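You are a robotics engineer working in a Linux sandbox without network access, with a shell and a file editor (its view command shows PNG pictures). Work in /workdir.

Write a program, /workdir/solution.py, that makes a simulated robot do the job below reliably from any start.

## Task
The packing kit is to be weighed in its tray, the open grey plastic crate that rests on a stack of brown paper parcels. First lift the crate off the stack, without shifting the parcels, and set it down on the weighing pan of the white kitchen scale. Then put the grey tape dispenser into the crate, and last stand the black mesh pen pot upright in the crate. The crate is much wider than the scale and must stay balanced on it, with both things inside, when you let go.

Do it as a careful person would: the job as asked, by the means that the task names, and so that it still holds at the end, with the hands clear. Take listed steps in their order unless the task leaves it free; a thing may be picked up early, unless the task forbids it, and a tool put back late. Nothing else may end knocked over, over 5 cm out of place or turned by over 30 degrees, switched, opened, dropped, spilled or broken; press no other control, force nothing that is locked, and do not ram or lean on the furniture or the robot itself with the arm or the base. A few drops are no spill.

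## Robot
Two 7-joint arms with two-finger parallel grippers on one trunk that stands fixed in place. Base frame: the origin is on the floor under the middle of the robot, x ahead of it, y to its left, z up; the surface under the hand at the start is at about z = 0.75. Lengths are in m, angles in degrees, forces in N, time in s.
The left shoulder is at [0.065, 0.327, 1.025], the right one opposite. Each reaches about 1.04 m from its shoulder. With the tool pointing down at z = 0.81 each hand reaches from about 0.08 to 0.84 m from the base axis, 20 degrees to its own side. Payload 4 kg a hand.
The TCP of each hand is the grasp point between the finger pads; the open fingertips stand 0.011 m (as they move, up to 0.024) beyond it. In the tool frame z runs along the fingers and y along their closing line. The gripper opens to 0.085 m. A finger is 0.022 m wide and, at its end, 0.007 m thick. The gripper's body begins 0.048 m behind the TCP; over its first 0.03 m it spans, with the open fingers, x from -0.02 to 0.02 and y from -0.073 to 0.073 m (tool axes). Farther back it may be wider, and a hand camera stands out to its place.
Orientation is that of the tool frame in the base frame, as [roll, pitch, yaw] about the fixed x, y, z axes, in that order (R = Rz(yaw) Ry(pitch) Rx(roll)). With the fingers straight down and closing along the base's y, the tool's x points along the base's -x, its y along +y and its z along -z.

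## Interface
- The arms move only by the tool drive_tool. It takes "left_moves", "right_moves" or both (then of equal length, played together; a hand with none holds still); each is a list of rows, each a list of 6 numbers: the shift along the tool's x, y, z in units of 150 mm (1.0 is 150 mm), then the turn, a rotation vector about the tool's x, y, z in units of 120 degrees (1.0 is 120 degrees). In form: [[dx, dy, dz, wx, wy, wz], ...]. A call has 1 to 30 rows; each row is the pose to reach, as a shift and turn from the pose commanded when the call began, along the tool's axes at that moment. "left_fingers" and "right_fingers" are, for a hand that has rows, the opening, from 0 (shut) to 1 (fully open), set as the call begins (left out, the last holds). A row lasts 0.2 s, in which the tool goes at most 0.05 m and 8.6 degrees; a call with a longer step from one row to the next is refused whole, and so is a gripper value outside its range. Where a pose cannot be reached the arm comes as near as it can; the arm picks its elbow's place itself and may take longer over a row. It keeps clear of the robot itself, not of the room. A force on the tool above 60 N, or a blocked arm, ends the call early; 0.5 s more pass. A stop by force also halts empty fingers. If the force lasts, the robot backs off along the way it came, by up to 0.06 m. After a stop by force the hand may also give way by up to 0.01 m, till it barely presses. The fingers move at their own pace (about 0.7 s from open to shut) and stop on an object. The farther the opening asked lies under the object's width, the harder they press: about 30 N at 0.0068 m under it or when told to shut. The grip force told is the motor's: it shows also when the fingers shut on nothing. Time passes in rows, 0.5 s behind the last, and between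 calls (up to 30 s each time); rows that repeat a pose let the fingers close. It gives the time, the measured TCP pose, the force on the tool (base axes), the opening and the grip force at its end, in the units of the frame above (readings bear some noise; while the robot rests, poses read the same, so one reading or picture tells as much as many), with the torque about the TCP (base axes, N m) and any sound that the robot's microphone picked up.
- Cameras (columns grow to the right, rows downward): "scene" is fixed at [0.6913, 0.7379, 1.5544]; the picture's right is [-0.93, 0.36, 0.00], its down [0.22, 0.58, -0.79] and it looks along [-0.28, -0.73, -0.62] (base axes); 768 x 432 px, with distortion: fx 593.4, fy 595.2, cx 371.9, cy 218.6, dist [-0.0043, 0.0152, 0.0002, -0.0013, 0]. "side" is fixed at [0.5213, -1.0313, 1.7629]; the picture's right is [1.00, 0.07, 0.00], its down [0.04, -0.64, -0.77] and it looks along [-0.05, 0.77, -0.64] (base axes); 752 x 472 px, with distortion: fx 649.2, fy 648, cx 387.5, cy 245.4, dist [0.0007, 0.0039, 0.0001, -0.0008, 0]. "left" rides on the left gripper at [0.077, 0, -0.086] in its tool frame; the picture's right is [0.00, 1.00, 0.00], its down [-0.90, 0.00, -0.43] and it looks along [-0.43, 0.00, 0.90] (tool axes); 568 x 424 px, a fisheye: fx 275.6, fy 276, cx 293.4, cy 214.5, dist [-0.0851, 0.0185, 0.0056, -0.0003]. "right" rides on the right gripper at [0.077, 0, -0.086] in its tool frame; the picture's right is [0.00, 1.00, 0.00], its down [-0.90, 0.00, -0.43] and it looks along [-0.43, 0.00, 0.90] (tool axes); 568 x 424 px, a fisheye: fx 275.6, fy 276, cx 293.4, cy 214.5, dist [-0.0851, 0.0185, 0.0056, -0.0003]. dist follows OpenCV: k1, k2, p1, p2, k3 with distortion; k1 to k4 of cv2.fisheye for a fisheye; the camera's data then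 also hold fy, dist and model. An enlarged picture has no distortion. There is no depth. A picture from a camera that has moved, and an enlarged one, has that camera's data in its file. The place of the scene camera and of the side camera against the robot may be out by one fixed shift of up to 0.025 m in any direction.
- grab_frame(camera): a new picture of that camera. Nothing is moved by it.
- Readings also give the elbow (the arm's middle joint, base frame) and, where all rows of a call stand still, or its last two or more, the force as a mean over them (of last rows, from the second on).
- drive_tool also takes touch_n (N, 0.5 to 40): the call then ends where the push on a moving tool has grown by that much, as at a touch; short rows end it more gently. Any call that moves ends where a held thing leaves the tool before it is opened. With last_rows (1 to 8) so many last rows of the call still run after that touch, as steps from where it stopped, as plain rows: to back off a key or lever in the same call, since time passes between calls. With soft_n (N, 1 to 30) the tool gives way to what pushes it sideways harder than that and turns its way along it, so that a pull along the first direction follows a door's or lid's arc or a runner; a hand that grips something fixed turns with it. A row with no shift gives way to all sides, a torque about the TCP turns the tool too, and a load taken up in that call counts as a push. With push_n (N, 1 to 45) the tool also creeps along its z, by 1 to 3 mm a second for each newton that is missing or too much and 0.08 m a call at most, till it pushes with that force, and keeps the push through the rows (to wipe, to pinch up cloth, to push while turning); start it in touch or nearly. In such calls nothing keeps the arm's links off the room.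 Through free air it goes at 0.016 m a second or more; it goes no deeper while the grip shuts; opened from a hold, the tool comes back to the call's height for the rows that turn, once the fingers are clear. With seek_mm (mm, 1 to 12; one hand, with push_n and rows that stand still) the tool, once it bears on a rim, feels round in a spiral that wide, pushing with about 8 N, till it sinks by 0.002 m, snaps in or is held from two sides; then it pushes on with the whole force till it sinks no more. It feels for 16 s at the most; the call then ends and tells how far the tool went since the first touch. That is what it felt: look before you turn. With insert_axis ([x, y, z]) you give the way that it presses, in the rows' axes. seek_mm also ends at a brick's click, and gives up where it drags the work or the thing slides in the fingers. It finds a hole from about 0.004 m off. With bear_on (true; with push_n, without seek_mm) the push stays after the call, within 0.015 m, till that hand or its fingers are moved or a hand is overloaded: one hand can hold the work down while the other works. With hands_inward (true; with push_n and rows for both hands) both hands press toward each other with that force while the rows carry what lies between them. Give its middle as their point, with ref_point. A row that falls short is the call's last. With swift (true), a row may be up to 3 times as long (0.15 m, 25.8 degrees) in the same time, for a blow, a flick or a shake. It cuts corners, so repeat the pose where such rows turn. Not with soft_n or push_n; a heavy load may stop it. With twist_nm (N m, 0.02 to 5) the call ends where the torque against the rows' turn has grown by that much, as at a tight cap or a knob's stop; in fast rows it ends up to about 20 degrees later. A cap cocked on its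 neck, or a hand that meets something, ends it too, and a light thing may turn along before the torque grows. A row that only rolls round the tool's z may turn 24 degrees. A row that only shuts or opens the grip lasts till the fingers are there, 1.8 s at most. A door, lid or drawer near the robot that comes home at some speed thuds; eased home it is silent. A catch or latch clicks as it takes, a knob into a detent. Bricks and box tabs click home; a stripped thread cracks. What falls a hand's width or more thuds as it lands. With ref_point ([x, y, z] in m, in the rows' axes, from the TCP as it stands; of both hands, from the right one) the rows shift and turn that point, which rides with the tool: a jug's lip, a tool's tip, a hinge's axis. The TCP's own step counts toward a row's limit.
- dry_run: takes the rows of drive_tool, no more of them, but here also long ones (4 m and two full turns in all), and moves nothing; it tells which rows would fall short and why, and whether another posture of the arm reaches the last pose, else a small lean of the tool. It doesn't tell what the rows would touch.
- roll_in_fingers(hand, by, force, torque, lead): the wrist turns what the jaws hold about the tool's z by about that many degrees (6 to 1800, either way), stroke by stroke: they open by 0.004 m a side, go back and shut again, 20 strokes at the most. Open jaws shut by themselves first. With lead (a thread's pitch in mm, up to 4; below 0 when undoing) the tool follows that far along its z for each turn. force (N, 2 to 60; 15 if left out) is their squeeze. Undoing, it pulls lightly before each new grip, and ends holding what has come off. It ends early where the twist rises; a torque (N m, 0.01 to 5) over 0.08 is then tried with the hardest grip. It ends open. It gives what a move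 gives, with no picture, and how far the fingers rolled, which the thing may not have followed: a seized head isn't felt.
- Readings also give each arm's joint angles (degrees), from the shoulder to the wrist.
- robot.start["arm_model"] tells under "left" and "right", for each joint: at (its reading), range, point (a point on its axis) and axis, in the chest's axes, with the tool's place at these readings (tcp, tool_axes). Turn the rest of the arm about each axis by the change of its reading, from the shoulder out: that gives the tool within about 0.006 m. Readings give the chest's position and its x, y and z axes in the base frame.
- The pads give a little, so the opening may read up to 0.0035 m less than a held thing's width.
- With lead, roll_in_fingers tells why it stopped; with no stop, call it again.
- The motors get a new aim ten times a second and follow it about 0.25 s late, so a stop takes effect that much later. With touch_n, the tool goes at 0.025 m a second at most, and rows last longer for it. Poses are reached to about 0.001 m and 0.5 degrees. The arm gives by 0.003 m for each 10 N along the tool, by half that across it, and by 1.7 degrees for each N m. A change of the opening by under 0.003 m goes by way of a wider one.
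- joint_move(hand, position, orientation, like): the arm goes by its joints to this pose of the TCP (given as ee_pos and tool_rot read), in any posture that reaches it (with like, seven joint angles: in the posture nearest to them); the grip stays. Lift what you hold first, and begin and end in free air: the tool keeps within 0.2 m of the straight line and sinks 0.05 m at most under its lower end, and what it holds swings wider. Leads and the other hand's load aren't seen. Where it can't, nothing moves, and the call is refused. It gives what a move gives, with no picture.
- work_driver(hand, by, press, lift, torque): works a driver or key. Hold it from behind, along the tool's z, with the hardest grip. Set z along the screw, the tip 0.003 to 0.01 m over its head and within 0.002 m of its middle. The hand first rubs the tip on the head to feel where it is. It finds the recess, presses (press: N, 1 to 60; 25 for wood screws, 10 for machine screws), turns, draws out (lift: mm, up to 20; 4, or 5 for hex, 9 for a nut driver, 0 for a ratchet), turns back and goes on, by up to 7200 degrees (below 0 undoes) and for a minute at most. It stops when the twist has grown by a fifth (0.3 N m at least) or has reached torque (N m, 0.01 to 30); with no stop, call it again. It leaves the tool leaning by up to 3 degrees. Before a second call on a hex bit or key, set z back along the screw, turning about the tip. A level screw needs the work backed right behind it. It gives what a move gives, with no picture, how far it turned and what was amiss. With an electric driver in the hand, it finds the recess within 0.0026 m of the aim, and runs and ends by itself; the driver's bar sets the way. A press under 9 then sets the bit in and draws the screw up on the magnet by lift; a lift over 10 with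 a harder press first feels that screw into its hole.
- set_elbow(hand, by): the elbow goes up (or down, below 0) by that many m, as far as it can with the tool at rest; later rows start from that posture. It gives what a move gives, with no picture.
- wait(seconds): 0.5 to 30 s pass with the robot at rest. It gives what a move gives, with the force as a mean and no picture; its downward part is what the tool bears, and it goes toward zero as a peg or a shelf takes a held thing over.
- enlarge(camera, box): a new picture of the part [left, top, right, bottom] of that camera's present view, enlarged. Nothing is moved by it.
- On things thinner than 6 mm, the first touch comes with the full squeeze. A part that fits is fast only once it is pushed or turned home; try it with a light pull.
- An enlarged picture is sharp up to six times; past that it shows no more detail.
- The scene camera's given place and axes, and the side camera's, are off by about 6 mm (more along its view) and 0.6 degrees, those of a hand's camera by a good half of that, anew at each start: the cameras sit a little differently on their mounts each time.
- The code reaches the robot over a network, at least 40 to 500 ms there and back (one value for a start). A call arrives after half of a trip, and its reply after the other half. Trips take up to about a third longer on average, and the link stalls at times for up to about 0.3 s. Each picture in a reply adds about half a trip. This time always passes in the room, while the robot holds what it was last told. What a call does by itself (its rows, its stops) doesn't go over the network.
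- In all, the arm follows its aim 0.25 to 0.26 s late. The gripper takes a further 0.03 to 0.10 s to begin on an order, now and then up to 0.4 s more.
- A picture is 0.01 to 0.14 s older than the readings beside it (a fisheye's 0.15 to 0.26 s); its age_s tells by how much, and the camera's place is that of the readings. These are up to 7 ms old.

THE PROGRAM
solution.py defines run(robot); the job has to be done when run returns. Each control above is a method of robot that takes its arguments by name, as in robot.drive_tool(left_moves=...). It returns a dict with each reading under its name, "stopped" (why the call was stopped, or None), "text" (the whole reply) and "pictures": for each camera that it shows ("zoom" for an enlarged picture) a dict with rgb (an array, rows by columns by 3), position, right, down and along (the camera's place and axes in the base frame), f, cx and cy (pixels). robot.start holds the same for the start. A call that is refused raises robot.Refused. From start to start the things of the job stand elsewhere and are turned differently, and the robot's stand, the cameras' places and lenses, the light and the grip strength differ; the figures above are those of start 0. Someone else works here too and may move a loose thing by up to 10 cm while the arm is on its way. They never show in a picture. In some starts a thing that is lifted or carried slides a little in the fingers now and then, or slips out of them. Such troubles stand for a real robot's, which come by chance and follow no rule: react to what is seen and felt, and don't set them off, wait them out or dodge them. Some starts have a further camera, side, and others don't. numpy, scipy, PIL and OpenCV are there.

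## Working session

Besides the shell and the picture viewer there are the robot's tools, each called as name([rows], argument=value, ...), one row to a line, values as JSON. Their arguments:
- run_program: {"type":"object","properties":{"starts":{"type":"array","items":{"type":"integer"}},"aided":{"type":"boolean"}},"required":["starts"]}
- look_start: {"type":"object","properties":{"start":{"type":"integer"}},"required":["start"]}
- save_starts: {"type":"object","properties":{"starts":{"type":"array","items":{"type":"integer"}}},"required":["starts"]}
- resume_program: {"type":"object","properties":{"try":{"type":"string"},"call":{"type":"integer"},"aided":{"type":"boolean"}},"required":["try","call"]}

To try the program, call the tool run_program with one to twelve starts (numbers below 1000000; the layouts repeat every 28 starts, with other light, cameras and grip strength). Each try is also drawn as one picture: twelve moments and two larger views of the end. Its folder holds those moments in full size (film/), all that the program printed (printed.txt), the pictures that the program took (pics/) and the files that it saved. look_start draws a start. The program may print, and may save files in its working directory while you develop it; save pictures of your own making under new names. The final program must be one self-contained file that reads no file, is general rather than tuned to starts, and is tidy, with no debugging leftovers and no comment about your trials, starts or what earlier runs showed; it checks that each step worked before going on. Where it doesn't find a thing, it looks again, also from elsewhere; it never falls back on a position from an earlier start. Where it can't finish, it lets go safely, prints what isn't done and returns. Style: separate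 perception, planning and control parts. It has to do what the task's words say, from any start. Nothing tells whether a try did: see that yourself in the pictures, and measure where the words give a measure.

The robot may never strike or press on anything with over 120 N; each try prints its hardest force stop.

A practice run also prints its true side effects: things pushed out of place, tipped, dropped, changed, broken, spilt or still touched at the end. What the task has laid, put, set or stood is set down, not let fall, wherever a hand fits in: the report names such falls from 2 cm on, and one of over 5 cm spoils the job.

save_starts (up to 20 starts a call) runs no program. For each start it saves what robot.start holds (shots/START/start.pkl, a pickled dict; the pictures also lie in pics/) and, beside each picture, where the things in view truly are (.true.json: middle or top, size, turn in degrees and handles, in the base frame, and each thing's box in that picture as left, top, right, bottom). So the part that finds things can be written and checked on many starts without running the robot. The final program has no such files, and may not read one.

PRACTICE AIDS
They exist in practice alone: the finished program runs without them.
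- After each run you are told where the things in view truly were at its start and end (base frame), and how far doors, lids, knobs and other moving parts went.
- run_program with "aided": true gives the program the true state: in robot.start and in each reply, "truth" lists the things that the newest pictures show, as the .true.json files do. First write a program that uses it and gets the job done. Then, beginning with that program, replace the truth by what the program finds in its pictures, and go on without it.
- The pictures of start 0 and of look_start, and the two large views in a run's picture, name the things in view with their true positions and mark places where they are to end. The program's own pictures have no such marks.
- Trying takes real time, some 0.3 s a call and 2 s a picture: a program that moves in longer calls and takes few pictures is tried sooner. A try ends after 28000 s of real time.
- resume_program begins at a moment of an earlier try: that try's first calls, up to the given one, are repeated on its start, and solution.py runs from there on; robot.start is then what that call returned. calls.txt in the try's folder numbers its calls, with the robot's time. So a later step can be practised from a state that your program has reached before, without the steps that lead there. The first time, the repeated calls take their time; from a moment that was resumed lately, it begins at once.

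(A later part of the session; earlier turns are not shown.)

View /tmp/o.png

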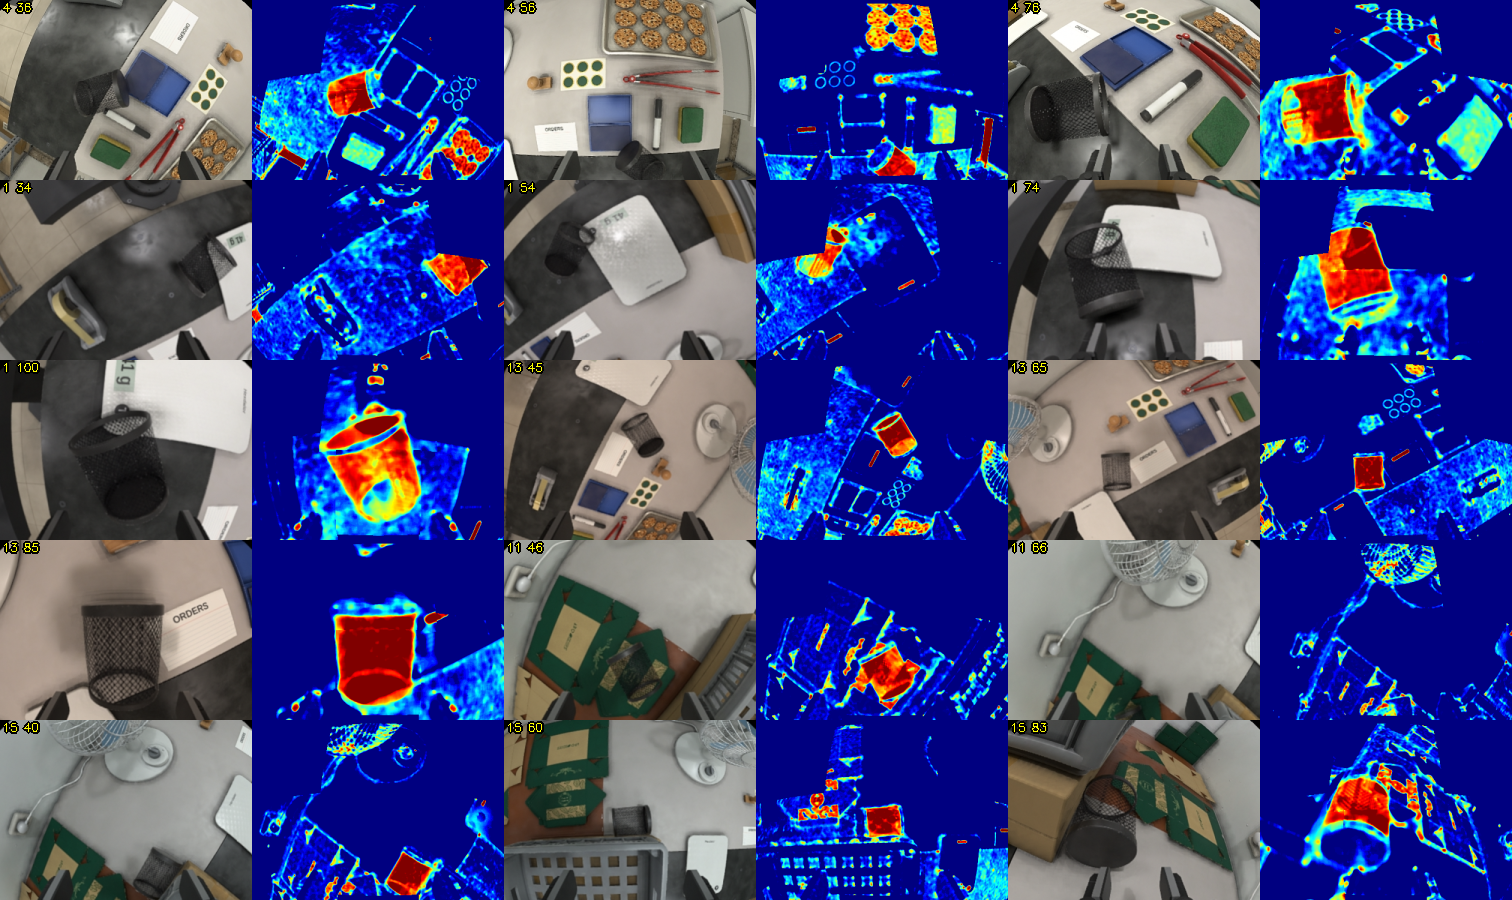

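```bash
cd /workdir/dev; ls -la; wc -l p*.py; cat build.sh; cat p1_common.py
```

```text
total 2076
drwxr-xr-x 2 agent agent   4096 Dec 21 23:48 .
drwxr-xr-x 7 agent agent   4096 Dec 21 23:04 ..
-rwxr-xr-x 1 agent agent    500 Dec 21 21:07 brief.sh
-rwxr-xr-x 1 agent agent    441 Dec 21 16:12 build.sh
-rw-r--r-- 1 agent agent    513 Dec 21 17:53 calls.py
-rw-r--r-- 1 agent agent   1700 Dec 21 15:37 cam.py
-rw-r--r-- 1 agent agent    180 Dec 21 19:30 ed.py
-rw-r--r-- 1 agent agent   1417 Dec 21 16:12 exp1.py
-rw-r--r-- 1 agent agent   2701 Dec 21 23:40 exp_mesh.py
-rw-r--r-- 1 agent agent 562179 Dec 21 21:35 f_dispenser.png
-rw-r--r-- 1 agent agent 515145 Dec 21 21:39 f_pot.png
-rw-r--r-- 1 agent agent   4416 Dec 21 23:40 hook.py
-rw-r--r-- 1 agent agent   6408 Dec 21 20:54 lib.py
-rw-r--r-- 1 agent agent    940 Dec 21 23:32 lylib.py
-rw-r--r-- 1 agent agent    772 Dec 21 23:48 meshlib.py
-rw-r--r-- 1 agent agent   1981 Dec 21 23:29 mk_lying.py
-rw-r--r-- 1 agent agent   8981 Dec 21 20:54 p1_common.py
-rw-r--r-- 1 agent agent  38607 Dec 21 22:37 p2_vision.py
-rw-r--r-- 1 agent agent  21497 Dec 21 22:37 p3_planning.py
-rw-r--r-- 1 agent agent  16365 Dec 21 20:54 p4_control.py
-rw-r--r-- 1 agent agent  10484 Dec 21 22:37 p5_job.py
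-rw-r--r-- 1 agent agent    427 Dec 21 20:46 rec.py
-rw-r--r-- 1 agent agent 113775 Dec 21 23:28 s1.png
-rw-r--r-- 1 agent agent 649797 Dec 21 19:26 s2.png
-rw-r--r-- 1 agent agent   2035 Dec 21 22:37 sab.py
-rwxr-xr-x 1 agent agent    289 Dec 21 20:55 sab.sh
-rw-r--r-- 1 agent agent    659 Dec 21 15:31 sheet.py
-rw-r--r-- 1 agent agent   1076 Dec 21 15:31 summ.py
-rw-r--r-- 1 agent agent    152 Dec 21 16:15 t_a.py
-rw-r--r-- 1 agent agent    748 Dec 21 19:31 t_aside.py
-rw-r--r-- 1 agent agent   1311 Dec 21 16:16 t_b.py
-rw-r--r-- 1 agent agent    965 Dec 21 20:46 t_bare.py
-rw-r--r-- 1 agent agent   1161 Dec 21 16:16 t_c.py
-rw-r--r-- 1 agent agent   1239 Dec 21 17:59 t_crate.py
-rw-r--r-- 1 agent agent   3045 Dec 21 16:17 t_d.py
-rw-r--r-- 1 agent agent   2231 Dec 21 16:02 t_dims.py
-rw-r--r-- 1 agent agent   1610 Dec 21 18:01 t_disp.py
-rw-r--r-- 1 agent agent   1853 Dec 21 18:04 t_dist.py
-rw-r--r-- 1 agent agent   2221 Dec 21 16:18 t_e.py
-rw-r--r-- 1 agent agent   1026 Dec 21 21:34 t_false.py
-rw-r--r-- 1 agent agent   1041 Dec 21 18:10 t_fan.py
-rw-r--r-- 1 agent agent   1146 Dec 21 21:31 t_lying.py
-rw-r--r-- 1 agent agent    632 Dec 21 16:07 t_mask.py
-rw-r--r-- 1 agent agent   1073 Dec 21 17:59 t_pot.py
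-rw-r--r-- 1 agent agent    745 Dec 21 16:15 t_rec.py
-rw-r--r-- 1 agent agent   1125 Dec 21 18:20 t_start.py
-rw-r--r-- 1 agent agent   1235 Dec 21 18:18 t_survey.py
-rw-r--r-- 1 agent agent   2067 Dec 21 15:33 xlib.py
  231 p1_common.py
  714 p2_vision.py
  392 p3_planning.py
  346 p4_control.py
  217 p5_job.py
 1900 total
#!/bin/bash
# usage: build.sh final|dev|<exp file>
cd /workdir/dev
case $1 in
 final) cat p1_common.py p2_vision.py p3_planning.py p4_control.py p5_job.py > ../solution.py;;
 dev) cat p1_common.py p2_vision.py p3_planning.py p4_control.py p5_job.py hook.py > ../solution.py;;
 *) cat p1_common.py p4_control.py $1 hook.py > ../solution.py;;
esac
python3 -c "import ast;ast.parse(open('/workdir/solution.py').read())" && wc -l ../solution.py
"""Weigh the packing kit: crate onto the scale, then dispenser and pen pot into the crate.

Parts: dimensions and geometry, perception, planning, control, and the job itself.
A pose is a 4 x 4 matrix in the base frame. A thing's own frame has its origin in the
middle of its underside, z up.
"""
from collections import Counter, deque
from contextlib import suppress
from dataclasses import dataclass
from functools import lru_cache
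from itertools import islice, product

import cv2
import numpy as np
from scipy.spatial.transform import Rotation

# ======================================================================================
# Dimensions (m) and geometry
# ======================================================================================

HANDS = ("left", "right")
OTHER = {"left": "right", "right": "left"}
LOOSE = ("dispenser", "pot")
TABLE_Z = 0.75
FULL_OPENING = 0.085
CAMERA_PLACE = np.array([0.077, 0.0, -0.086])   # in the tool frame

CRATE_SIZE = np.array([0.30, 0.36, 0.12])    # the handles are in the walls at +y and -y
CRATE_WALL = 0.010
CRATE_FLOOR = 0.012
HOLES_OFFSET = -0.003                        # of the grid of holes in its floor, along x
STACK_SIZE = np.array([0.28, 0.40, 0.11])
SCALE_SIZE = np.array([0.22, 0.17, 0.018])   # the display and the button are at -x
PAN_MIDDLE = np.array([0.018, 0.0, 0.018])
PAN_SIZE = np.array([0.14, 0.146])
BUTTON_MIDDLE = np.array([-0.086, -0.055, 0.021])
BUTTON_RADIUS = 0.009
DISPENSER_SIZE = np.array([0.15, 0.058, 0.072])   # the roll is at +x
POT_RADIUS = 0.04
POT_HEIGHT = 0.098
FAN_FOOT_RADIUS = 0.106
LEVEL_WITHIN = 4.0                           # degrees

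X, Y, Z = np.eye(3)


class Setback(Exception):
    """Something went otherwise than planned, so the job has to look again."""


def pose(position=(0.0, 0.0, 0.0), rotation=None):
    result = np.eye(4)
    result[:3, 3] = position
    if rotation is not None:
        result[:3, :3] = rotation
    return result


def turn(axis, degrees):
    """The pose that turns about an axis through the origin."""
    return pose(rotation=Rotation.from_rotvec(np.radians(degrees) * np.asarray(axis)).as_matrix())


def level_pose(x, y, z, yaw=0.0):
    return pose((x, y, z)) @ turn(Z, yaw)


def shifted(frame, offset):
    return pose(offset) @ frame


def over(frame, height):
    return shifted(frame, (height - frame[2, 3]) * Z)


def nudged(frame, change):
    """The frame shifted and turned about its own origin by a 6-vector in base axes (m, rad)."""
    return pose(frame[:3, 3] + change[:3], Rotation.from_rotvec(change[3:]).as_matrix() @ frame[:3, :3])


def place(frame, points):
    """Points given in a frame (or in each of a stack of frames), in the base frame."""
    turned = np.asarray(points, float) @ np.swapaxes(frame[..., :3, :3], -1, -2)
    return turned + (frame[:3, 3] if frame.ndim == 2 else frame[..., None, :3, 3])


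def local(frame, points):
    return (np.asarray(points, float) - frame[:3, 3]) @ frame[:3, :3]


def yaw_of(frame):
    return np.degrees(np.arctan2(frame[1, 0], frame[0, 0]))


def tilt_of(frame):
    return np.degrees(np.arccos(np.clip(frame[2, 2], -1.0, 1.0)))


def distance(a, b):
    return float(np.linalg.norm(a[:3, 3] - b[:3, 3]))


def angle_between(a, b):
    return float(np.degrees(Rotation.from_matrix(a[:3, :3].T @ b[:3, :3]).magnitude()))


def wrap(degrees):
    return (degrees + 180.0) % 360.0 - 180.0


def unit(vectors):
    vectors = np.asarray(vectors, float)
    return vectors / (np.linalg.norm(vectors, axis=-1, keepdims=True) + 1e-12)


@dataclass
class Solid:
    """A box, or a cylinder along its own z, given by its middle's pose and its half sizes."""
    frame: np.ndarray
    half: np.ndarray
    round: bool = False

    def gap(self, points):
        """The signed distance of points from the surface."""
        inner = np.abs(local(self.frame, points))
        if self.round:
            beyond = np.stack([np.hypot(inner[..., 0], inner[..., 1]) - self.half[0],
                               inner[..., 2] - self.half[2]], axis=-1)
        else:
            beyond = inner - self.half
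        return np.linalg.norm(np.maximum(beyond, 0.0), axis=-1) + np.minimum(beyond.max(axis=-1), 0.0)

    def hides(self, points, eye):
        """Whether the bounding box lies between the eye and each point."""
        start = local(self.frame, eye)
        ray = local(self.frame, points) - start
        ray = np.where(np.abs(ray) < 1e-9, 1e-9, ray)
        first, second = (-self.half - start) / ray, (self.half - start) / ray
        enter, leave = np.minimum(first, second).max(axis=-1), np.maximum(first, second).min(axis=-1)
        return (enter < leave) & (leave > 0.0) & (enter < 1.0 - 0.004 / np.linalg.norm(ray, axis=-1))


def block(frame, size, offset=(0.0, 0.0, 0.0), round=False):
    """A solid whose underside's middle lies at an offset in the frame."""
    half = np.asarray(size, float) / 2
    return Solid(frame @ pose(np.asarray(offset) + half[2] * Z), half, round)


TABLE = block(pose((0.0, 0.0, TABLE_Z - 1.0)), (4.0, 4.0, 1.0))
CLUTTER = block(pose((0.0, 0.0, TABLE_Z)), (4.0, 4.0, 0.10))    # where small unknown things may stand


def solids_of(kind, frame):
    """The room that a thing takes up."""
    if kind == "crate":
        depth, length, height = CRATE_SIZE
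        return ([block(frame, (depth, length, CRATE_FLOOR))]
                + [block(frame, (CRATE_WALL, length, height), side * (depth - CRATE_WALL) / 2 * X) for side in (-1, 1)]
                + [block(frame, (depth, CRATE_WALL, height), side * (length - CRATE_WALL) / 2 * Y) for side in (-1, 1)])
    if kind == "pot":
        return [block(frame, (2 * POT_RADIUS, 2 * POT_RADIUS, POT_HEIGHT), round=True)]
    if kind == "fan":
        head = frame @ pose((0.0, 0.0, 0.265)) @ turn(Y, 90)
        return [block(frame, (2 * FAN_FOOT_RADIUS, 2 * FAN_FOOT_RADIUS, 0.02), round=True),
                block(frame, (0.16, 0.07, 0.06)),
                block(frame, (0.07, 0.07, 0.25), round=True),
                block(head, (0.27, 0.27, 0.10), -0.08 * Z, round=True),
                block(head, (0.12, 0.12, 0.12), round=True)]
    return [block(frame, {"stack": STACK_SIZE, "scale": SCALE_SIZE, "dispenser": DISPENSER_SIZE}[kind])]


def obstacles(things, without=()):
    return [solid for kind, frame in things.items() if kind not in without for solid in solids_of(kind, frame)]


def outline_of(kind):
    """Points round a thing in its own frame, as balls (x, y, z, radius) of no size."""
    if kind == "pot":
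        angles = np.radians(np.arange(0, 360, 22.5))
        ring, heights = POT_RADIUS * np.stack([np.cos(angles), np.sin(angles)], axis=1), (0.0, POT_HEIGHT)
    else:
        size, count = (CRATE_SIZE, 40) if kind == "crate" else (DISPENSER_SIZE, 6)
        corners = np.array([(1, 1), (-1, 1), (-1, -1), (1, -1)]) * size[:2] / 2
        ring = np.linspace(corners, np.roll(corners, -1, axis=0), count, endpoint=False).reshape(-1, 2)
        heights = (0.0, size[2])
    return np.array([(x, y, z, 0.0) for x, y in ring for z in heights])


OUTLINES = {kind: outline_of(kind) for kind in ("crate", *LOOSE)}


def is_lying(frame):
    return tilt_of(frame) > 45.0


def postures(kind):
    """The ways in which a thing can rest on the plane z = 0: upright first, then on its sides."""
    if kind == "pot":
        return [np.eye(4), pose((-POT_HEIGHT / 2, 0.0, POT_RADIUS)) @ turn(Y, 90)]
    if kind == "dispenser":
        return [np.eye(4)] + [pose((0.0, 0.0, DISPENSER_SIZE[1] / 2)) @ turn(X, roll) @ pose(-DISPENSER_SIZE * Z / 2)
                              for roll in (90, -90)]
    return [np.eye(4)]


def displacement(kind, before, after):
    """How far the farthest part of a thing has gone; the pot's turning about its own axis doesn't count."""
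    points = [(0.0, 0.0, 0.0), POT_HEIGHT * Z] if kind == "pot" else [(0.07, 0.0, 0.0), (-0.07, 0.0, 0.05)]
    return float(np.linalg.norm(place(before, points) - place(after, points), axis=1).max())


def hand_solid(tool):
    """The room that a whole hand takes up."""
    return block(tool, (0.2, 0.2, 0.4), (0.01, 0.0, -0.375), round=True)


def hand_balls(opening):
    """Balls (x, y, z, radius) in the tool frame that cover a hand, its camera and its wrist."""
    tip = 0.024 - 0.013 * (opening / FULL_OPENING) ** 2
    balls = [(0.080, 0.0, -0.095, 0.026), (0.050, 0.0, -0.125, 0.025), (0.060, 0.0, -0.185, 0.035),
             (-0.045, 0.0, -0.140, 0.025), (0.0, 0.0, -0.080, 0.030)]
    balls += [(0.0, 0.0, z, 0.047) for z in (-0.12, -0.17, -0.22, -0.27, -0.32)]
    for side in (-1, 1):
        pad = side * (opening / 2 + 0.004)
        balls += [(x, pad, tip - back, 0.004) for x in (-0.007, 0.007) for back in (0.004, 0.019, 0.034)]
        balls += [(0.0, pad + side * 0.008, tip - 0.040, 0.012),
                  (0.0, side * (0.020 + 0.38 * opening), tip - 0.062, 0.019),
                  (0.0, side * (0.042 + 0.12 * opening), -0.075, 0.021)]
    return np.array(balls)
```

```bash
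cd /workdir/dev; sed -n 1,420p p2_vision.py
```

```text
# ======================================================================================
# Perception: pictures, shape models, search and fit
# ======================================================================================

# Pictures are read as log brightness, yellowness and redness. Which grows toward an edge's inner side:
BRIGHTER, DARKER, YELLOWER, EITHER = (1.0, 0.0, 0.0), (-1.0, 0.0, 0.0), (0.0, 2.0, 0.0), (0.0, 0.0, 0.0)
NO_FACE = np.zeros(3)

# What a piece of a shape serves for. One of its coat is no edge: it lies where the thing is plain grey or black.
SEARCH, FIT, BOTH, COAT = 1, 2, 3, 4

# How far a fit may shift (m) and turn (rad) a thing on a known surface, any other thing, and a camera.
RESTING = np.array([0.01, 0.01, 0.0, 0.0, 0.0, 0.1])
ANYHOW = np.array([0.01, 0.01, 0.005, 0.05, 0.05, 0.1])
MOUNT_ERROR = np.array([0.004, 0.004, 0.004, 0.005, 0.005, 0.005])

CRATE_FALLS_WITHIN = 0.08   # m from where it was held


class View:
    """One picture with its camera's model."""

    def __init__(self, hand, picture, tool, opening):
        self.hand, self.picture, self.tool = hand, picture, tool
        axes = Rotation.from_matrix(np.array([picture["right"], picture["down"], picture["along"]]).T)
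        self.stated = pose(picture["position"], axes.as_matrix())
        self.frame, self.doubt = self.stated, MOUNT_ERROR
        self.height, self.width = picture["rgb"].shape[:2]
        self.usable = self._usable_pixels(opening)
        red, green, blue = np.moveaxis(np.log(picture["rgb"].astype(np.float32) + 15.0), 2, 0)
        colours = np.dstack([(red + green + blue) / 3, (red + green) / 2 - blue, red - green])
        self.sharp = cv2.GaussianBlur(colours, (0, 0), 0.7)
        self.soft = cv2.GaussianBlur(colours, (0, 0), 1.1)

    def _usable_pixels(self, opening):
        """All but the black corners of a fisheye and the hand's own parts."""
        mask = np.ones((self.height, self.width), np.uint8)
        dark = (cv2.blur(self.picture["rgb"].max(axis=2), (5, 5)) < 8).astype(np.uint8)
        labels = cv2.connectedComponents(dark)[1]
        corners = [label for label in labels[[0, 0, -1, -1], [0, -1, 0, -1]] if label]
        mask[np.isin(labels, corners)] = 0
        balls = hand_balls(opening)
        corners = np.array([(x, y, z) for x in (-1, 1) for y in (-1, 1) for z in (-1, 1)]) * 0.8
        for side in (-1, 1):
            chain = balls[side * balls[:, 1] > 0]
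            for group in (chain[:7], chain[6:8], chain[7:]):
                points = (group[:, None, :3] + group[:, None, 3:] * corners).reshape(-1, 3)
                outline = cv2.convexHull(self.project(place(self.tool, points)).astype(np.int32))
                cv2.fillConvexPoly(mask, outline, 0)
        palm = self.project(place(self.tool, [(0.0, 0.0, -0.045)]))[0]
        mask[int(palm[1]):] = 0
        return cv2.erode(mask, np.ones((15, 15), np.uint8))

    @property
    def eye(self):
        return self.frame[:3, 3]

    def project(self, points, frame=None):
        """Pixel coordinates of points; far outside the picture for those that the lens can't see."""
        picture = self.picture
        inner = local(self.frame if frame is None else frame, points)
        x, y, z = inner[..., 0], inner[..., 1], inner[..., 2]
        radius = np.hypot(x, y) + 1e-9
        angle = np.minimum(np.arctan2(radius, z), 1.6)
        gain = angle * np.polyval([*picture["dist"][::-1], 1.0], angle ** 2) / radius
        return np.stack([picture["f"] * gain * x + picture["cx"], picture["fy"] * gain * y + picture["cy"]], axis=-1)

    def shows(self, pixels):
        columns, rows = np.moveaxis(np.round(pixels).astype(int), -1, 0)
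        inside = (columns > 1) & (columns < self.width - 2) & (rows > 1) & (rows < self.height - 2)
        return inside & (self.usable[rows * inside, columns * inside] > 0)

    def sees(self, points, screens):
        """Which points are in the picture and behind none of the screens."""
        visible = self.shows(self.project(points))
        for screen in screens:
            visible &= ~screen.hides(points, self.eye)
        return visible

    @staticmethod
    def read(image, pixels):
        return cv2.remap(image, pixels.astype(np.float32), None, cv2.INTER_LINEAR, borderMode=cv2.BORDER_REPLICATE)

    def from_above(self, xs, ys, z):
        """The picture laid on the level plane at height z (rows along x), and where it is known."""
        grid = np.dstack(np.broadcast_arrays(xs[:, None], ys[None, :], z))
        pixels = self.project(grid)
        return self.read(self.soft, pixels), self.shows(pixels)


class Shape:
    """Short pieces of a thing's edges in its own frame.

    Each has a direction, the way to the edge's inner side, the colour step expected there, and
    may be an edge only while one face looks toward the camera and another one looks away.
    A rounded edge is given by the axis and the radius of its bulge.
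    """

    def __init__(self, span, yaw_step, reach, bar, least, foreign=(0.0, 0.0, 0.0), palest=np.inf):
        self.span, self.yaw_step = span, yaw_step        # the degrees of yaw to search, and the step
        self.reach = reach                               # m to probe beside an edge
        self.bar, self.least = bar, least                # the score and the share seen that count as found
        self.foreign = np.float32(foreign)               # how much a step in each channel speaks against it
        self.palest = palest                             # the log brightness that its coat stays under
        self.pieces = []

    def line(self, start, end, inward, colour, spacing, facing=NO_FACE, averted=NO_FACE, bulge=0.0, use=BOTH):
        start, end = np.asarray(start, float), np.asarray(end, float)
        count = max(1, round(np.linalg.norm(end - start) / spacing))
        for share in (np.arange(count) + 0.5) / count:
            self.pieces.append(np.concatenate([start + share * (end - start), unit(end - start), unit(inward),
                                               facing, averted, colour, [bulge, use]]))

    def chain(self, corners, inward, colour, spacing, **details):
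        for start, end in zip(corners, corners[1:]):
            self.line(start, end, inward, colour, spacing, **details)

    def loop(self, corners, colour, spacing, **details):
        """The closed level outline through the corners, which run counter-clockwise."""
        for start, end in zip(corners, np.roll(corners, -1, axis=0)):
            self.line(start, end, np.cross(Z, end - start), colour, spacing, **details)

    def circle(self, middle, radius, colour, count, **details):
        angles = np.arange(count) * 2 * np.pi / count
        rim = radius / np.cos(np.pi / count) * np.stack([np.cos(angles), np.sin(angles), 0 * angles], axis=1)
        self.loop(np.asarray(middle) + rim, colour, np.inf, **details)

    def finish(self):
        table = np.array(self.pieces)
        self.axes, self.along, self.inward, self.facing, self.averted = np.split(table[:, :15], 5, axis=1)
        self.colour, self.bulge = table[:, 15:18], table[:, 18:19]
        self.searched, self.fitted, self.coat = (table[:, 19].astype(int) & use > 0 for use in (SEARCH, FIT, COAT))
        self.points = self.axes - self.bulge * self.inward
        return self

    def silhouette(self, eye):
        """Where the pieces are for an eye at this point of the own frame, and the ways to their inner sides."""
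        across = np.cross(self.along, eye - self.axes)
        inward = unit(across) * np.sign(np.sum(across * self.inward, axis=1, keepdims=True))
        nearness = np.minimum(self.bulge ** 2 / np.sum(across ** 2, axis=1, keepdims=True), 0.5)
        return self.axes - self.bulge / np.sqrt(1.0 - nearness) * inward, inward

    def exposed(self, eye):
        """Which pieces are edges for an eye at this point of the own frame."""
        to_eye = eye - self.points
        return (np.sum(self.facing * to_eye, axis=1) >= 0) & (np.sum(self.averted * to_eye, axis=1) <= 0)

    def visible(self, view, frame, screens):
        """Which pieces the view shows with the thing at this pose."""
        return view.sees(place(frame, self.points), screens) & self.exposed(local(frame, view.eye))

    def coat_fits(self, view, frame, screens):
        """How well, from 0 to 1, the view shows the coat's colour with the thing at this pose."""
        points = self.points[self.coat & self.visible(view, frame, screens)]
        if not len(points):
            return float(not self.coat.any())
        colours = view.read(view.sharp, view.project(place(frame, points))[None])[0]
        return min(1.25 * np.mean((colours[:, 0] < self.palest) & (np.hypot(*colours[:, 1:].T) < 0.25)), 1.0)


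def rounded_rectangle(size, radius, z):
    corners = []
    for quarter, (sx, sy) in enumerate([(1, 1), (-1, 1), (-1, -1), (1, -1)]):
        for angle in np.radians(90 * quarter + np.array([0, 30, 60, 90])):
            corners.append((sx * (size[0] / 2 - radius) + radius * np.cos(angle),
                            sy * (size[1] / 2 - radius) + radius * np.sin(angle), z))
    return np.array(corners)


def crate_shape():
    shape = Shape(span=180, yaw_step=4, reach=0.006, bar=0.62, least=0.25)
    for row in range(-2, 3):
        for column in range(-3, 4):
            middle = np.array([0.048 * row + HOLES_OFFSET, 0.0429 * column, CRATE_FLOOR])
            for side in (X, Y, -X, -Y):
                edge, half = middle + 0.0124 * side, 0.008 * np.cross(Z, side)
                shape.line(edge - half, edge + half, -side, EITHER, np.inf, averted=-side - 0.2 * Z,
                           use=FIT if (row + column) % 2 else BOTH)
    for side, across in ((X, Y), (-X, Y), (Y, X), (-Y, X)):
        half = across * (CRATE_SIZE / 2 - 0.02)
        rim, foot = side * CRATE_SIZE / 2 + CRATE_SIZE[2] * Z, side * (CRATE_SIZE / 2 - 0.001) + 0.003 * Z
        shape.line(rim - half, rim + half, -side - Z, EITHER, 0.012, averted=side)
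        shape.line(foot - half, foot + half, Z - side, EITHER, 0.012, facing=side, use=FIT)
    return shape.finish()


def stack_shape():
    shape = Shape(span=12, yaw_step=3, reach=0.006, bar=0.62, least=0.06)
    for side, across in ((X, Y), (-X, Y), (Y, X), (-Y, X)):
        edge, half, up = side * STACK_SIZE / 2, across * (STACK_SIZE / 2 - 0.002), STACK_SIZE[2] * Z
        shape.line(edge - half, edge + half, unit(Z - side), YELLOWER, 0.01, facing=side - 0.15 * Z)
        shape.line(edge - half + up, edge + half + up, -side, YELLOWER, 0.01, averted=side)
        for end in (-1, 1):
            corner = edge + end * across * STACK_SIZE / 2
            shape.line(corner, corner + up, -end * across, YELLOWER, 0.008, facing=side, averted=end * across,
                       use=FIT)
    return shape.finish()


def scale_shape():
    shape = Shape(span=360, yaw_step=4, reach=0.005, bar=0.7, least=0.45)
    shape.loop(rounded_rectangle(SCALE_SIZE + 0.001, 0.02, SCALE_SIZE[2] - 0.002), BRIGHTER, 0.012)
    shape.circle(BUTTON_MIDDLE - 0.001 * Z, BUTTON_RADIUS, DARKER, 12)
    return shape.finish()


def dispenser_shape():
    """Mainly the yellowish tape, from the cutter over the roll; then the grey body's outline."""
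    shape = Shape(span=360, yaw_step=8, reach=0.004, bar=0.66, least=0.3, foreign=(0.0, 0.0, 3.0))
    cutter, hub, radius = np.array([-0.066, 0.0, 0.061]), np.array([0.023, 0.0, 0.042]), 0.0345
    roll = [hub + radius * np.array([np.cos(angle), 0.0, np.sin(angle)]) for angle in np.radians([100, 80, 60, 40, 20])]
    profile = np.array([(-0.068, 0.0, 0.056), (-0.058, 0.0, 0.047), (-0.045, 0.0, 0.032), (-0.030, 0.0, 0.030),
                        (0.0, 0.0, 0.036), (0.030, 0.0, 0.050), (0.050, 0.0, 0.042), (0.066, 0.0, 0.031)])
    for side in (Y, -Y):
        band, beside_roll = 0.010 * side, 0.4 * cutter + 0.6 * roll[0]
        shape.line(cutter + band, beside_roll + band, -side, YELLOWER, 0.006)
        shape.line(beside_roll + band, roll[0] + band, -side, YELLOWER, 0.006, averted=side - 0.2 * Z)
        for start, end in zip(roll, roll[1:]):
            shape.line(start + band, end + band, -side, YELLOWER, 0.006, facing=unit(start + end - 2 * hub),
                       averted=side - 0.1 * Z)
        shape.chain(profile + 0.026 * side, -side - Z, EITHER, 0.012, averted=side - 0.1 * Z, bulge=0.003, use=FIT)
        foot = 0.028 * side + 0.003 * Z
        shape.line(foot - 0.065 * X, foot + 0.065 * X, Z - side, EITHER, 0.015, facing=side - 0.1 * Z, use=FIT)
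    shape.line(cutter - 0.008 * Y, cutter + 0.008 * Y, X, YELLOWER, 0.003)
    shape.line(hub - 0.008 * Y, hub + 0.008 * Y, -X - 0.3 * Z, YELLOWER, 0.003, bulge=radius)
    return shape.finish()


def lying_dispenser_shape():
    """On either side: the roll where it stands out, the tape, and the outline of the upper cheek."""
    shape = Shape(span=360, yaw_step=8, reach=0.004, bar=0.62, least=0.2, foreign=(0.0, 0.0, 2.0))
    hub = np.array([0.0275, 0.0, 0.0375])
    cheek = np.array([(-73, 0, 0), (-73, 0, 53), (-59, 0, 54), (-50, 0, 39), (-38, 0, 31), (-5, 0, 35), (28, 0, 50),
                      (40, 0, 49), (70, 0, 31), (74, 0, 18), (74, 0, 0), (-73, 0, 0)]) / 1000.0
    for side in (Y, -Y):
        shape.line((-0.050, 0.010 * side[1], 0.058), (0.0, 0.010 * side[1], 0.068), -side, YELLOWER, 0.008, use=FIT)
        for start, end in zip(cheek, cheek[1:]):
            shape.line(start + 0.028 * side, end + 0.028 * side, np.cross(Y, end - start), EITHER, 0.015, facing=side)
        for z in (0.008, 0.022):
            shape.line((-0.06, 0.029 * side[1], z), (0.06, 0.029 * side[1], z), Z, EITHER, 0.012, facing=side, use=COAT)
        for angle in np.radians(np.arange(25, 166, 7)):
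            out = np.array([np.cos(angle), 0.0, np.sin(angle)])
            half, rim, core = 0.002 * np.cross(Y, out), hub + 0.034 * out, hub + 0.019 * out + 0.010 * side
            for edge, faces in ((rim + 0.010 * side, {"facing": side, "averted": out - 0.01 * side}),
                                (rim - 0.010 * side, {"facing": out - 0.01 * side, "averted": -side})):
                shape.line(edge - half, edge + half, -out, YELLOWER, np.inf, **faces)
            if 90 < np.degrees(angle) < 140:
                shape.line(core - half, core + half, out, YELLOWER, np.inf, facing=side + 2.0 * Z)
    return shape.finish()


def add_pot_bands(shape):
    """The edges of the dark bands round the pot's mouth and its foot."""
    for angle in np.radians(np.arange(0, 360, 10)):
        out = np.array([np.cos(angle), np.sin(angle), 0.0])
        half = 0.002 * np.cross(Z, out)
        for radius, z, inward, face in ((0.0403, 0.097, -out - Z, -out), (0.0408, 0.091, Z - out, out),
                                        (0.0380, 0.095, out - Z, out), (0.0383, 0.090, out + Z, -out),
                                        (0.0400, 0.000, Z - out, out), (0.0400, 0.009, -out - Z, -out)):
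            edge = radius * out + z * Z
            shape.line(edge - half, edge + half, inward, DARKER, np.inf, facing=face, use=FIT)


def pot_shape():
    shape = Shape(span=0, yaw_step=8, reach=0.003, bar=0.62, least=0.2)
    add_pot_bands(shape)
    shape.circle((0.0, 0.0, POT_HEIGHT - 0.004), POT_RADIUS + 0.0026, DARKER, 32, use=SEARCH)
    shape.circle((0.0, 0.0, POT_HEIGHT - 0.004), POT_RADIUS - 0.0045, BRIGHTER, 24, use=SEARCH)
    shape.circle((0.0, 0.0, 0.006), POT_RADIUS + 0.0023, DARKER, 28, use=SEARCH)
    return shape.finish()


def lying_pot_shape():
    """With its -x up: the bands, and the two flanks of the mesh."""
    shape = Shape(span=360, yaw_step=7.5, reach=0.004, bar=0.62, least=0.22, palest=4.6)
    add_pot_bands(shape)
    for side in (Y, -Y):
        shape.line(0.016 * Z, 0.082 * Z, -side, DARKER, 0.007, bulge=POT_RADIUS - 0.001)
    for angle in np.radians(np.arange(120, 241, 20)):
        out = np.array([np.cos(angle), np.sin(angle), 0.0])
        half = 0.002 * np.cross(Z, out)
        for z, inward in ((0.0, Z), (0.009, -Z), (0.090, Z), (POT_HEIGHT, -Z)):
            edge = POT_RADIUS * out + z * Z
            shape.line(edge - half, edge + half, inward, DARKER, np.inf, use=SEARCH)
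        for z in (0.0045, 0.094):
            band = POT_RADIUS * out + z * Z
            shape.line(band - half, band + half, Z, EITHER, np.inf, facing=out, use=COAT)
    return shape.finish()


def fan_shape():
    """The front of its white foot, and the dial on that."""
    shape = Shape(span=360, yaw_step=10, reach=0.005, bar=0.68, least=0.45, foreign=(0.0, 0.5, 0.5))
    rim = [(FAN_FOOT_RADIUS * np.cos(angle), FAN_FOOT_RADIUS * np.sin(angle), 0.011)
           for angle in np.radians(np.arange(75, 286, 7.5))]
    for start, end in zip(rim, rim[1:]):
        shape.line(start, end, np.cross(Z, np.subtract(end, start)), BRIGHTER, np.inf)
    shape.circle((-0.059, 0.0, 0.044), 0.015, DARKER, 12)
    return shape.finish()


SHAPES = {"crate": crate_shape(), "stack": stack_shape(), "scale": scale_shape(),
          "dispenser": dispenser_shape(), "pot": pot_shape(), "fan": fan_shape()}
LYING_SHAPES = {"dispenser": lying_dispenser_shape(), "pot": lying_pot_shape()}


def shape_of(kind, frame):
    return LYING_SHAPES[kind] if kind in LOOSE and is_lying(frame) else SHAPES[kind]


class Ballot:
    """A picture seen from above round a point, on which a shape's edge pieces vote for its place."""

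    RISE = 0.005    # from one level plane to the next

    def __init__(self, view, shape, middle, radius, screens):
        self.view, self.shape, self.screens = view, shape, screens
        self.middle = np.array([middle[0], middle[1], 0.0])
        self.narrow = radius < 0.3 * np.linalg.norm(view.eye - middle)
        self.step = 0.75 * shape.reach
        self.cells = int(radius / self.step)
        self.margin = int((np.linalg.norm(shape.points, axis=1).max() + 0.02) / self.step)
        self.layer, self.votes = lru_cache(40)(self._layer), lru_cache(400)(self._votes)

    def _layer(self, level):
        ticks = np.arange(-self.cells - self.margin, self.cells + self.margin + 1) * self.step
        colours, known = self.view.from_above(self.middle[0] + ticks, self.middle[1] + ticks, level * self.RISE)
        return np.where(known[..., None], colours, np.float32(np.nan))

    def _votes(self, level, rows, columns, levels, colour):
        """For each cell, how well the step from it to one further in fits the colour, from -50 to 50."""
        steps = np.roll(self.layer(level + levels), (-rows, -columns), axis=(0, 1)) - self.layer(level)
        if any(colour):
            vote = steps @ np.float32(colour) - np.abs(steps) @ self.shape.foreign
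        else:
            vote = np.abs(steps) @ np.float32([1.0, 1.0, 0.0]) - 0.1
        return np.nan_to_num(np.clip(250.0 * vote, -50.0, 50.0)).astype(np.int8)

    def _tally(self, attitude):
        shape, size = self.shape, 2 * self.cells + 1
        if self.narrow:
            voting = shape.searched & shape.visible(self.view, shifted(attitude, self.middle), self.screens)
        else:
            voting = shape.searched & shape.exposed(local(attitude, attitude[:3, 3] + Z))
        outer, inner = (np.round(place(attitude, (shape.points + way * shape.reach * shape.inward)[voting])
                                 / (self.step, self.step, self.RISE)).astype(int) for way in (-1, 1))
        total = np.full((size, size), -7 * voting.sum(), np.int16)
        for (row, column, level), inward, colour in zip((outer + (self.margin, self.margin, 0)).tolist(),
                                                        (inner - outer).tolist(), shape.colour[voting].tolist()):
            total += self.votes(level, *inward, tuple(colour))[row:row + size, column:column + size]
        return total

    def winners(self, attitudes, count):
        """The likeliest poses. An attitude is a pose above the origin, so it fixes height and orientation."""
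        tallies = np.array([self._tally(attitude) for attitude in attitudes])
        best = tallies.max(axis=0)
        peaks = np.argwhere((best >= cv2.dilate(best, np.ones((7, 7), np.uint8))) & (best > 0))
        return [shifted(attitudes[tallies[:, row, column].argmax()],
                        self.middle + self.step * np.array([row - self.cells, column - self.cells, 0.0]))
                for row, column in peaks[np.argsort(-best[tuple(peaks.T)])[:count]]]


@dataclass
class Matches:
    """Edge pieces of a shape and the places in one picture where they were seen."""
    view: View
    points: np.ndarray
    pixels: np.ndarray
    normals: np.ndarray
    weights: np.ndarray

    def errors(self, frame, camera=None):
        return np.sum((self.view.project(place(frame, self.points), camera) - self.pixels) * self.normals, axis=1)


def match_edges(view, shape, frame, reach, screens):
    """Looks across each visible edge piece, up to reach pixels either way, for its colour step."""
    visible = shape.fitted & shape.visible(view, frame, screens)
    if visible.sum() < 12:
        return None
    edges, inward = (part[visible] for part in shape.silhouette(local(frame, view.eye)))
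    points, axes, colour = place(frame, edges), frame[:3, :3].T, shape.colour[visible]
    pixels = view.project(points)
    tangents = unit(view.project(points + 0.001 * shape.along[visible] @ axes) - pixels)
    normals = np.stack([-tangents[:, 1], tangents[:, 0]], axis=1)
    inward = view.project(points + 0.001 * inward @ axes) - pixels
    normals *= np.where(np.sum(normals * inward, axis=1) < 0, -1, 1)[:, None]
    offsets = np.arange(-round(2 * reach) - 4, round(2 * reach) + 5) / 2
    across = pixels[:, None] + offsets[:, None] * normals[:, None]
    profile = np.mean([view.read(view.sharp, across + aside * tangents[:, None]) for aside in (-1.5, 0, 1.5)], axis=0)
    steps, offsets = profile[:, 6:] - profile[:, :-6], offsets[3:-3]
    strength = np.where(colour.any(axis=1)[:, None], np.sum(steps * colour[:, None], axis=2),
                        np.linalg.norm(steps * (1.0, 1.5, 0.0), axis=2)) - np.abs(steps) @ shape.foreign
    left, middle, right = strength[:, :-2], strength[:, 1:-1], strength[:, 2:]
    offsets = offsets[1:-1]
    merit = np.where((middle >= left) & (middle > right), np.maximum(middle, 0), 0)
    pick = np.arange(len(points)), np.argmax(np.sqrt(merit) * np.exp(-0.5 * (offsets / reach) ** 2), axis=1)
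    curvature = np.maximum(2 * middle[pick] - left[pick] - right[pick], 1e-6)
    found = offsets[pick[1]] + np.clip(0.25 * (right[pick] - left[pick]) / curvature, -0.25, 0.25)
    weights = np.clip((merit[pick] - 0.03) / 0.09, 0.0, 1.0)
    return Matches(view, edges, pixels + found[:, None] * normals, normals, weights)


def solve(errors_of, weights, spread, softness):
    """Robust least squares for a change whose parts are expected to lie within the given spread."""
    free = np.flatnonzero(spread)
    basis = np.diag(spread)[free]
    change = np.zeros(len(free))
    errors = errors_of(change @ basis)
    slopes = np.stack([(errors_of(0.01 * row) - errors) / 0.01 for row in basis], axis=1)
    for scale in (3.0, 2.0, 1.4, 1.0, 1.0):
        trust = weights / (1.0 + ((errors + slopes @ change) / (scale * softness)) ** 2)
        change = np.linalg.solve(slopes.T @ (trust[:, None] * slopes) + np.eye(len(free)), -slopes.T @ (trust * errors))
    return change @ basis


@dataclass
class Sighting:
    kind: str
    frame: np.ndarray
```

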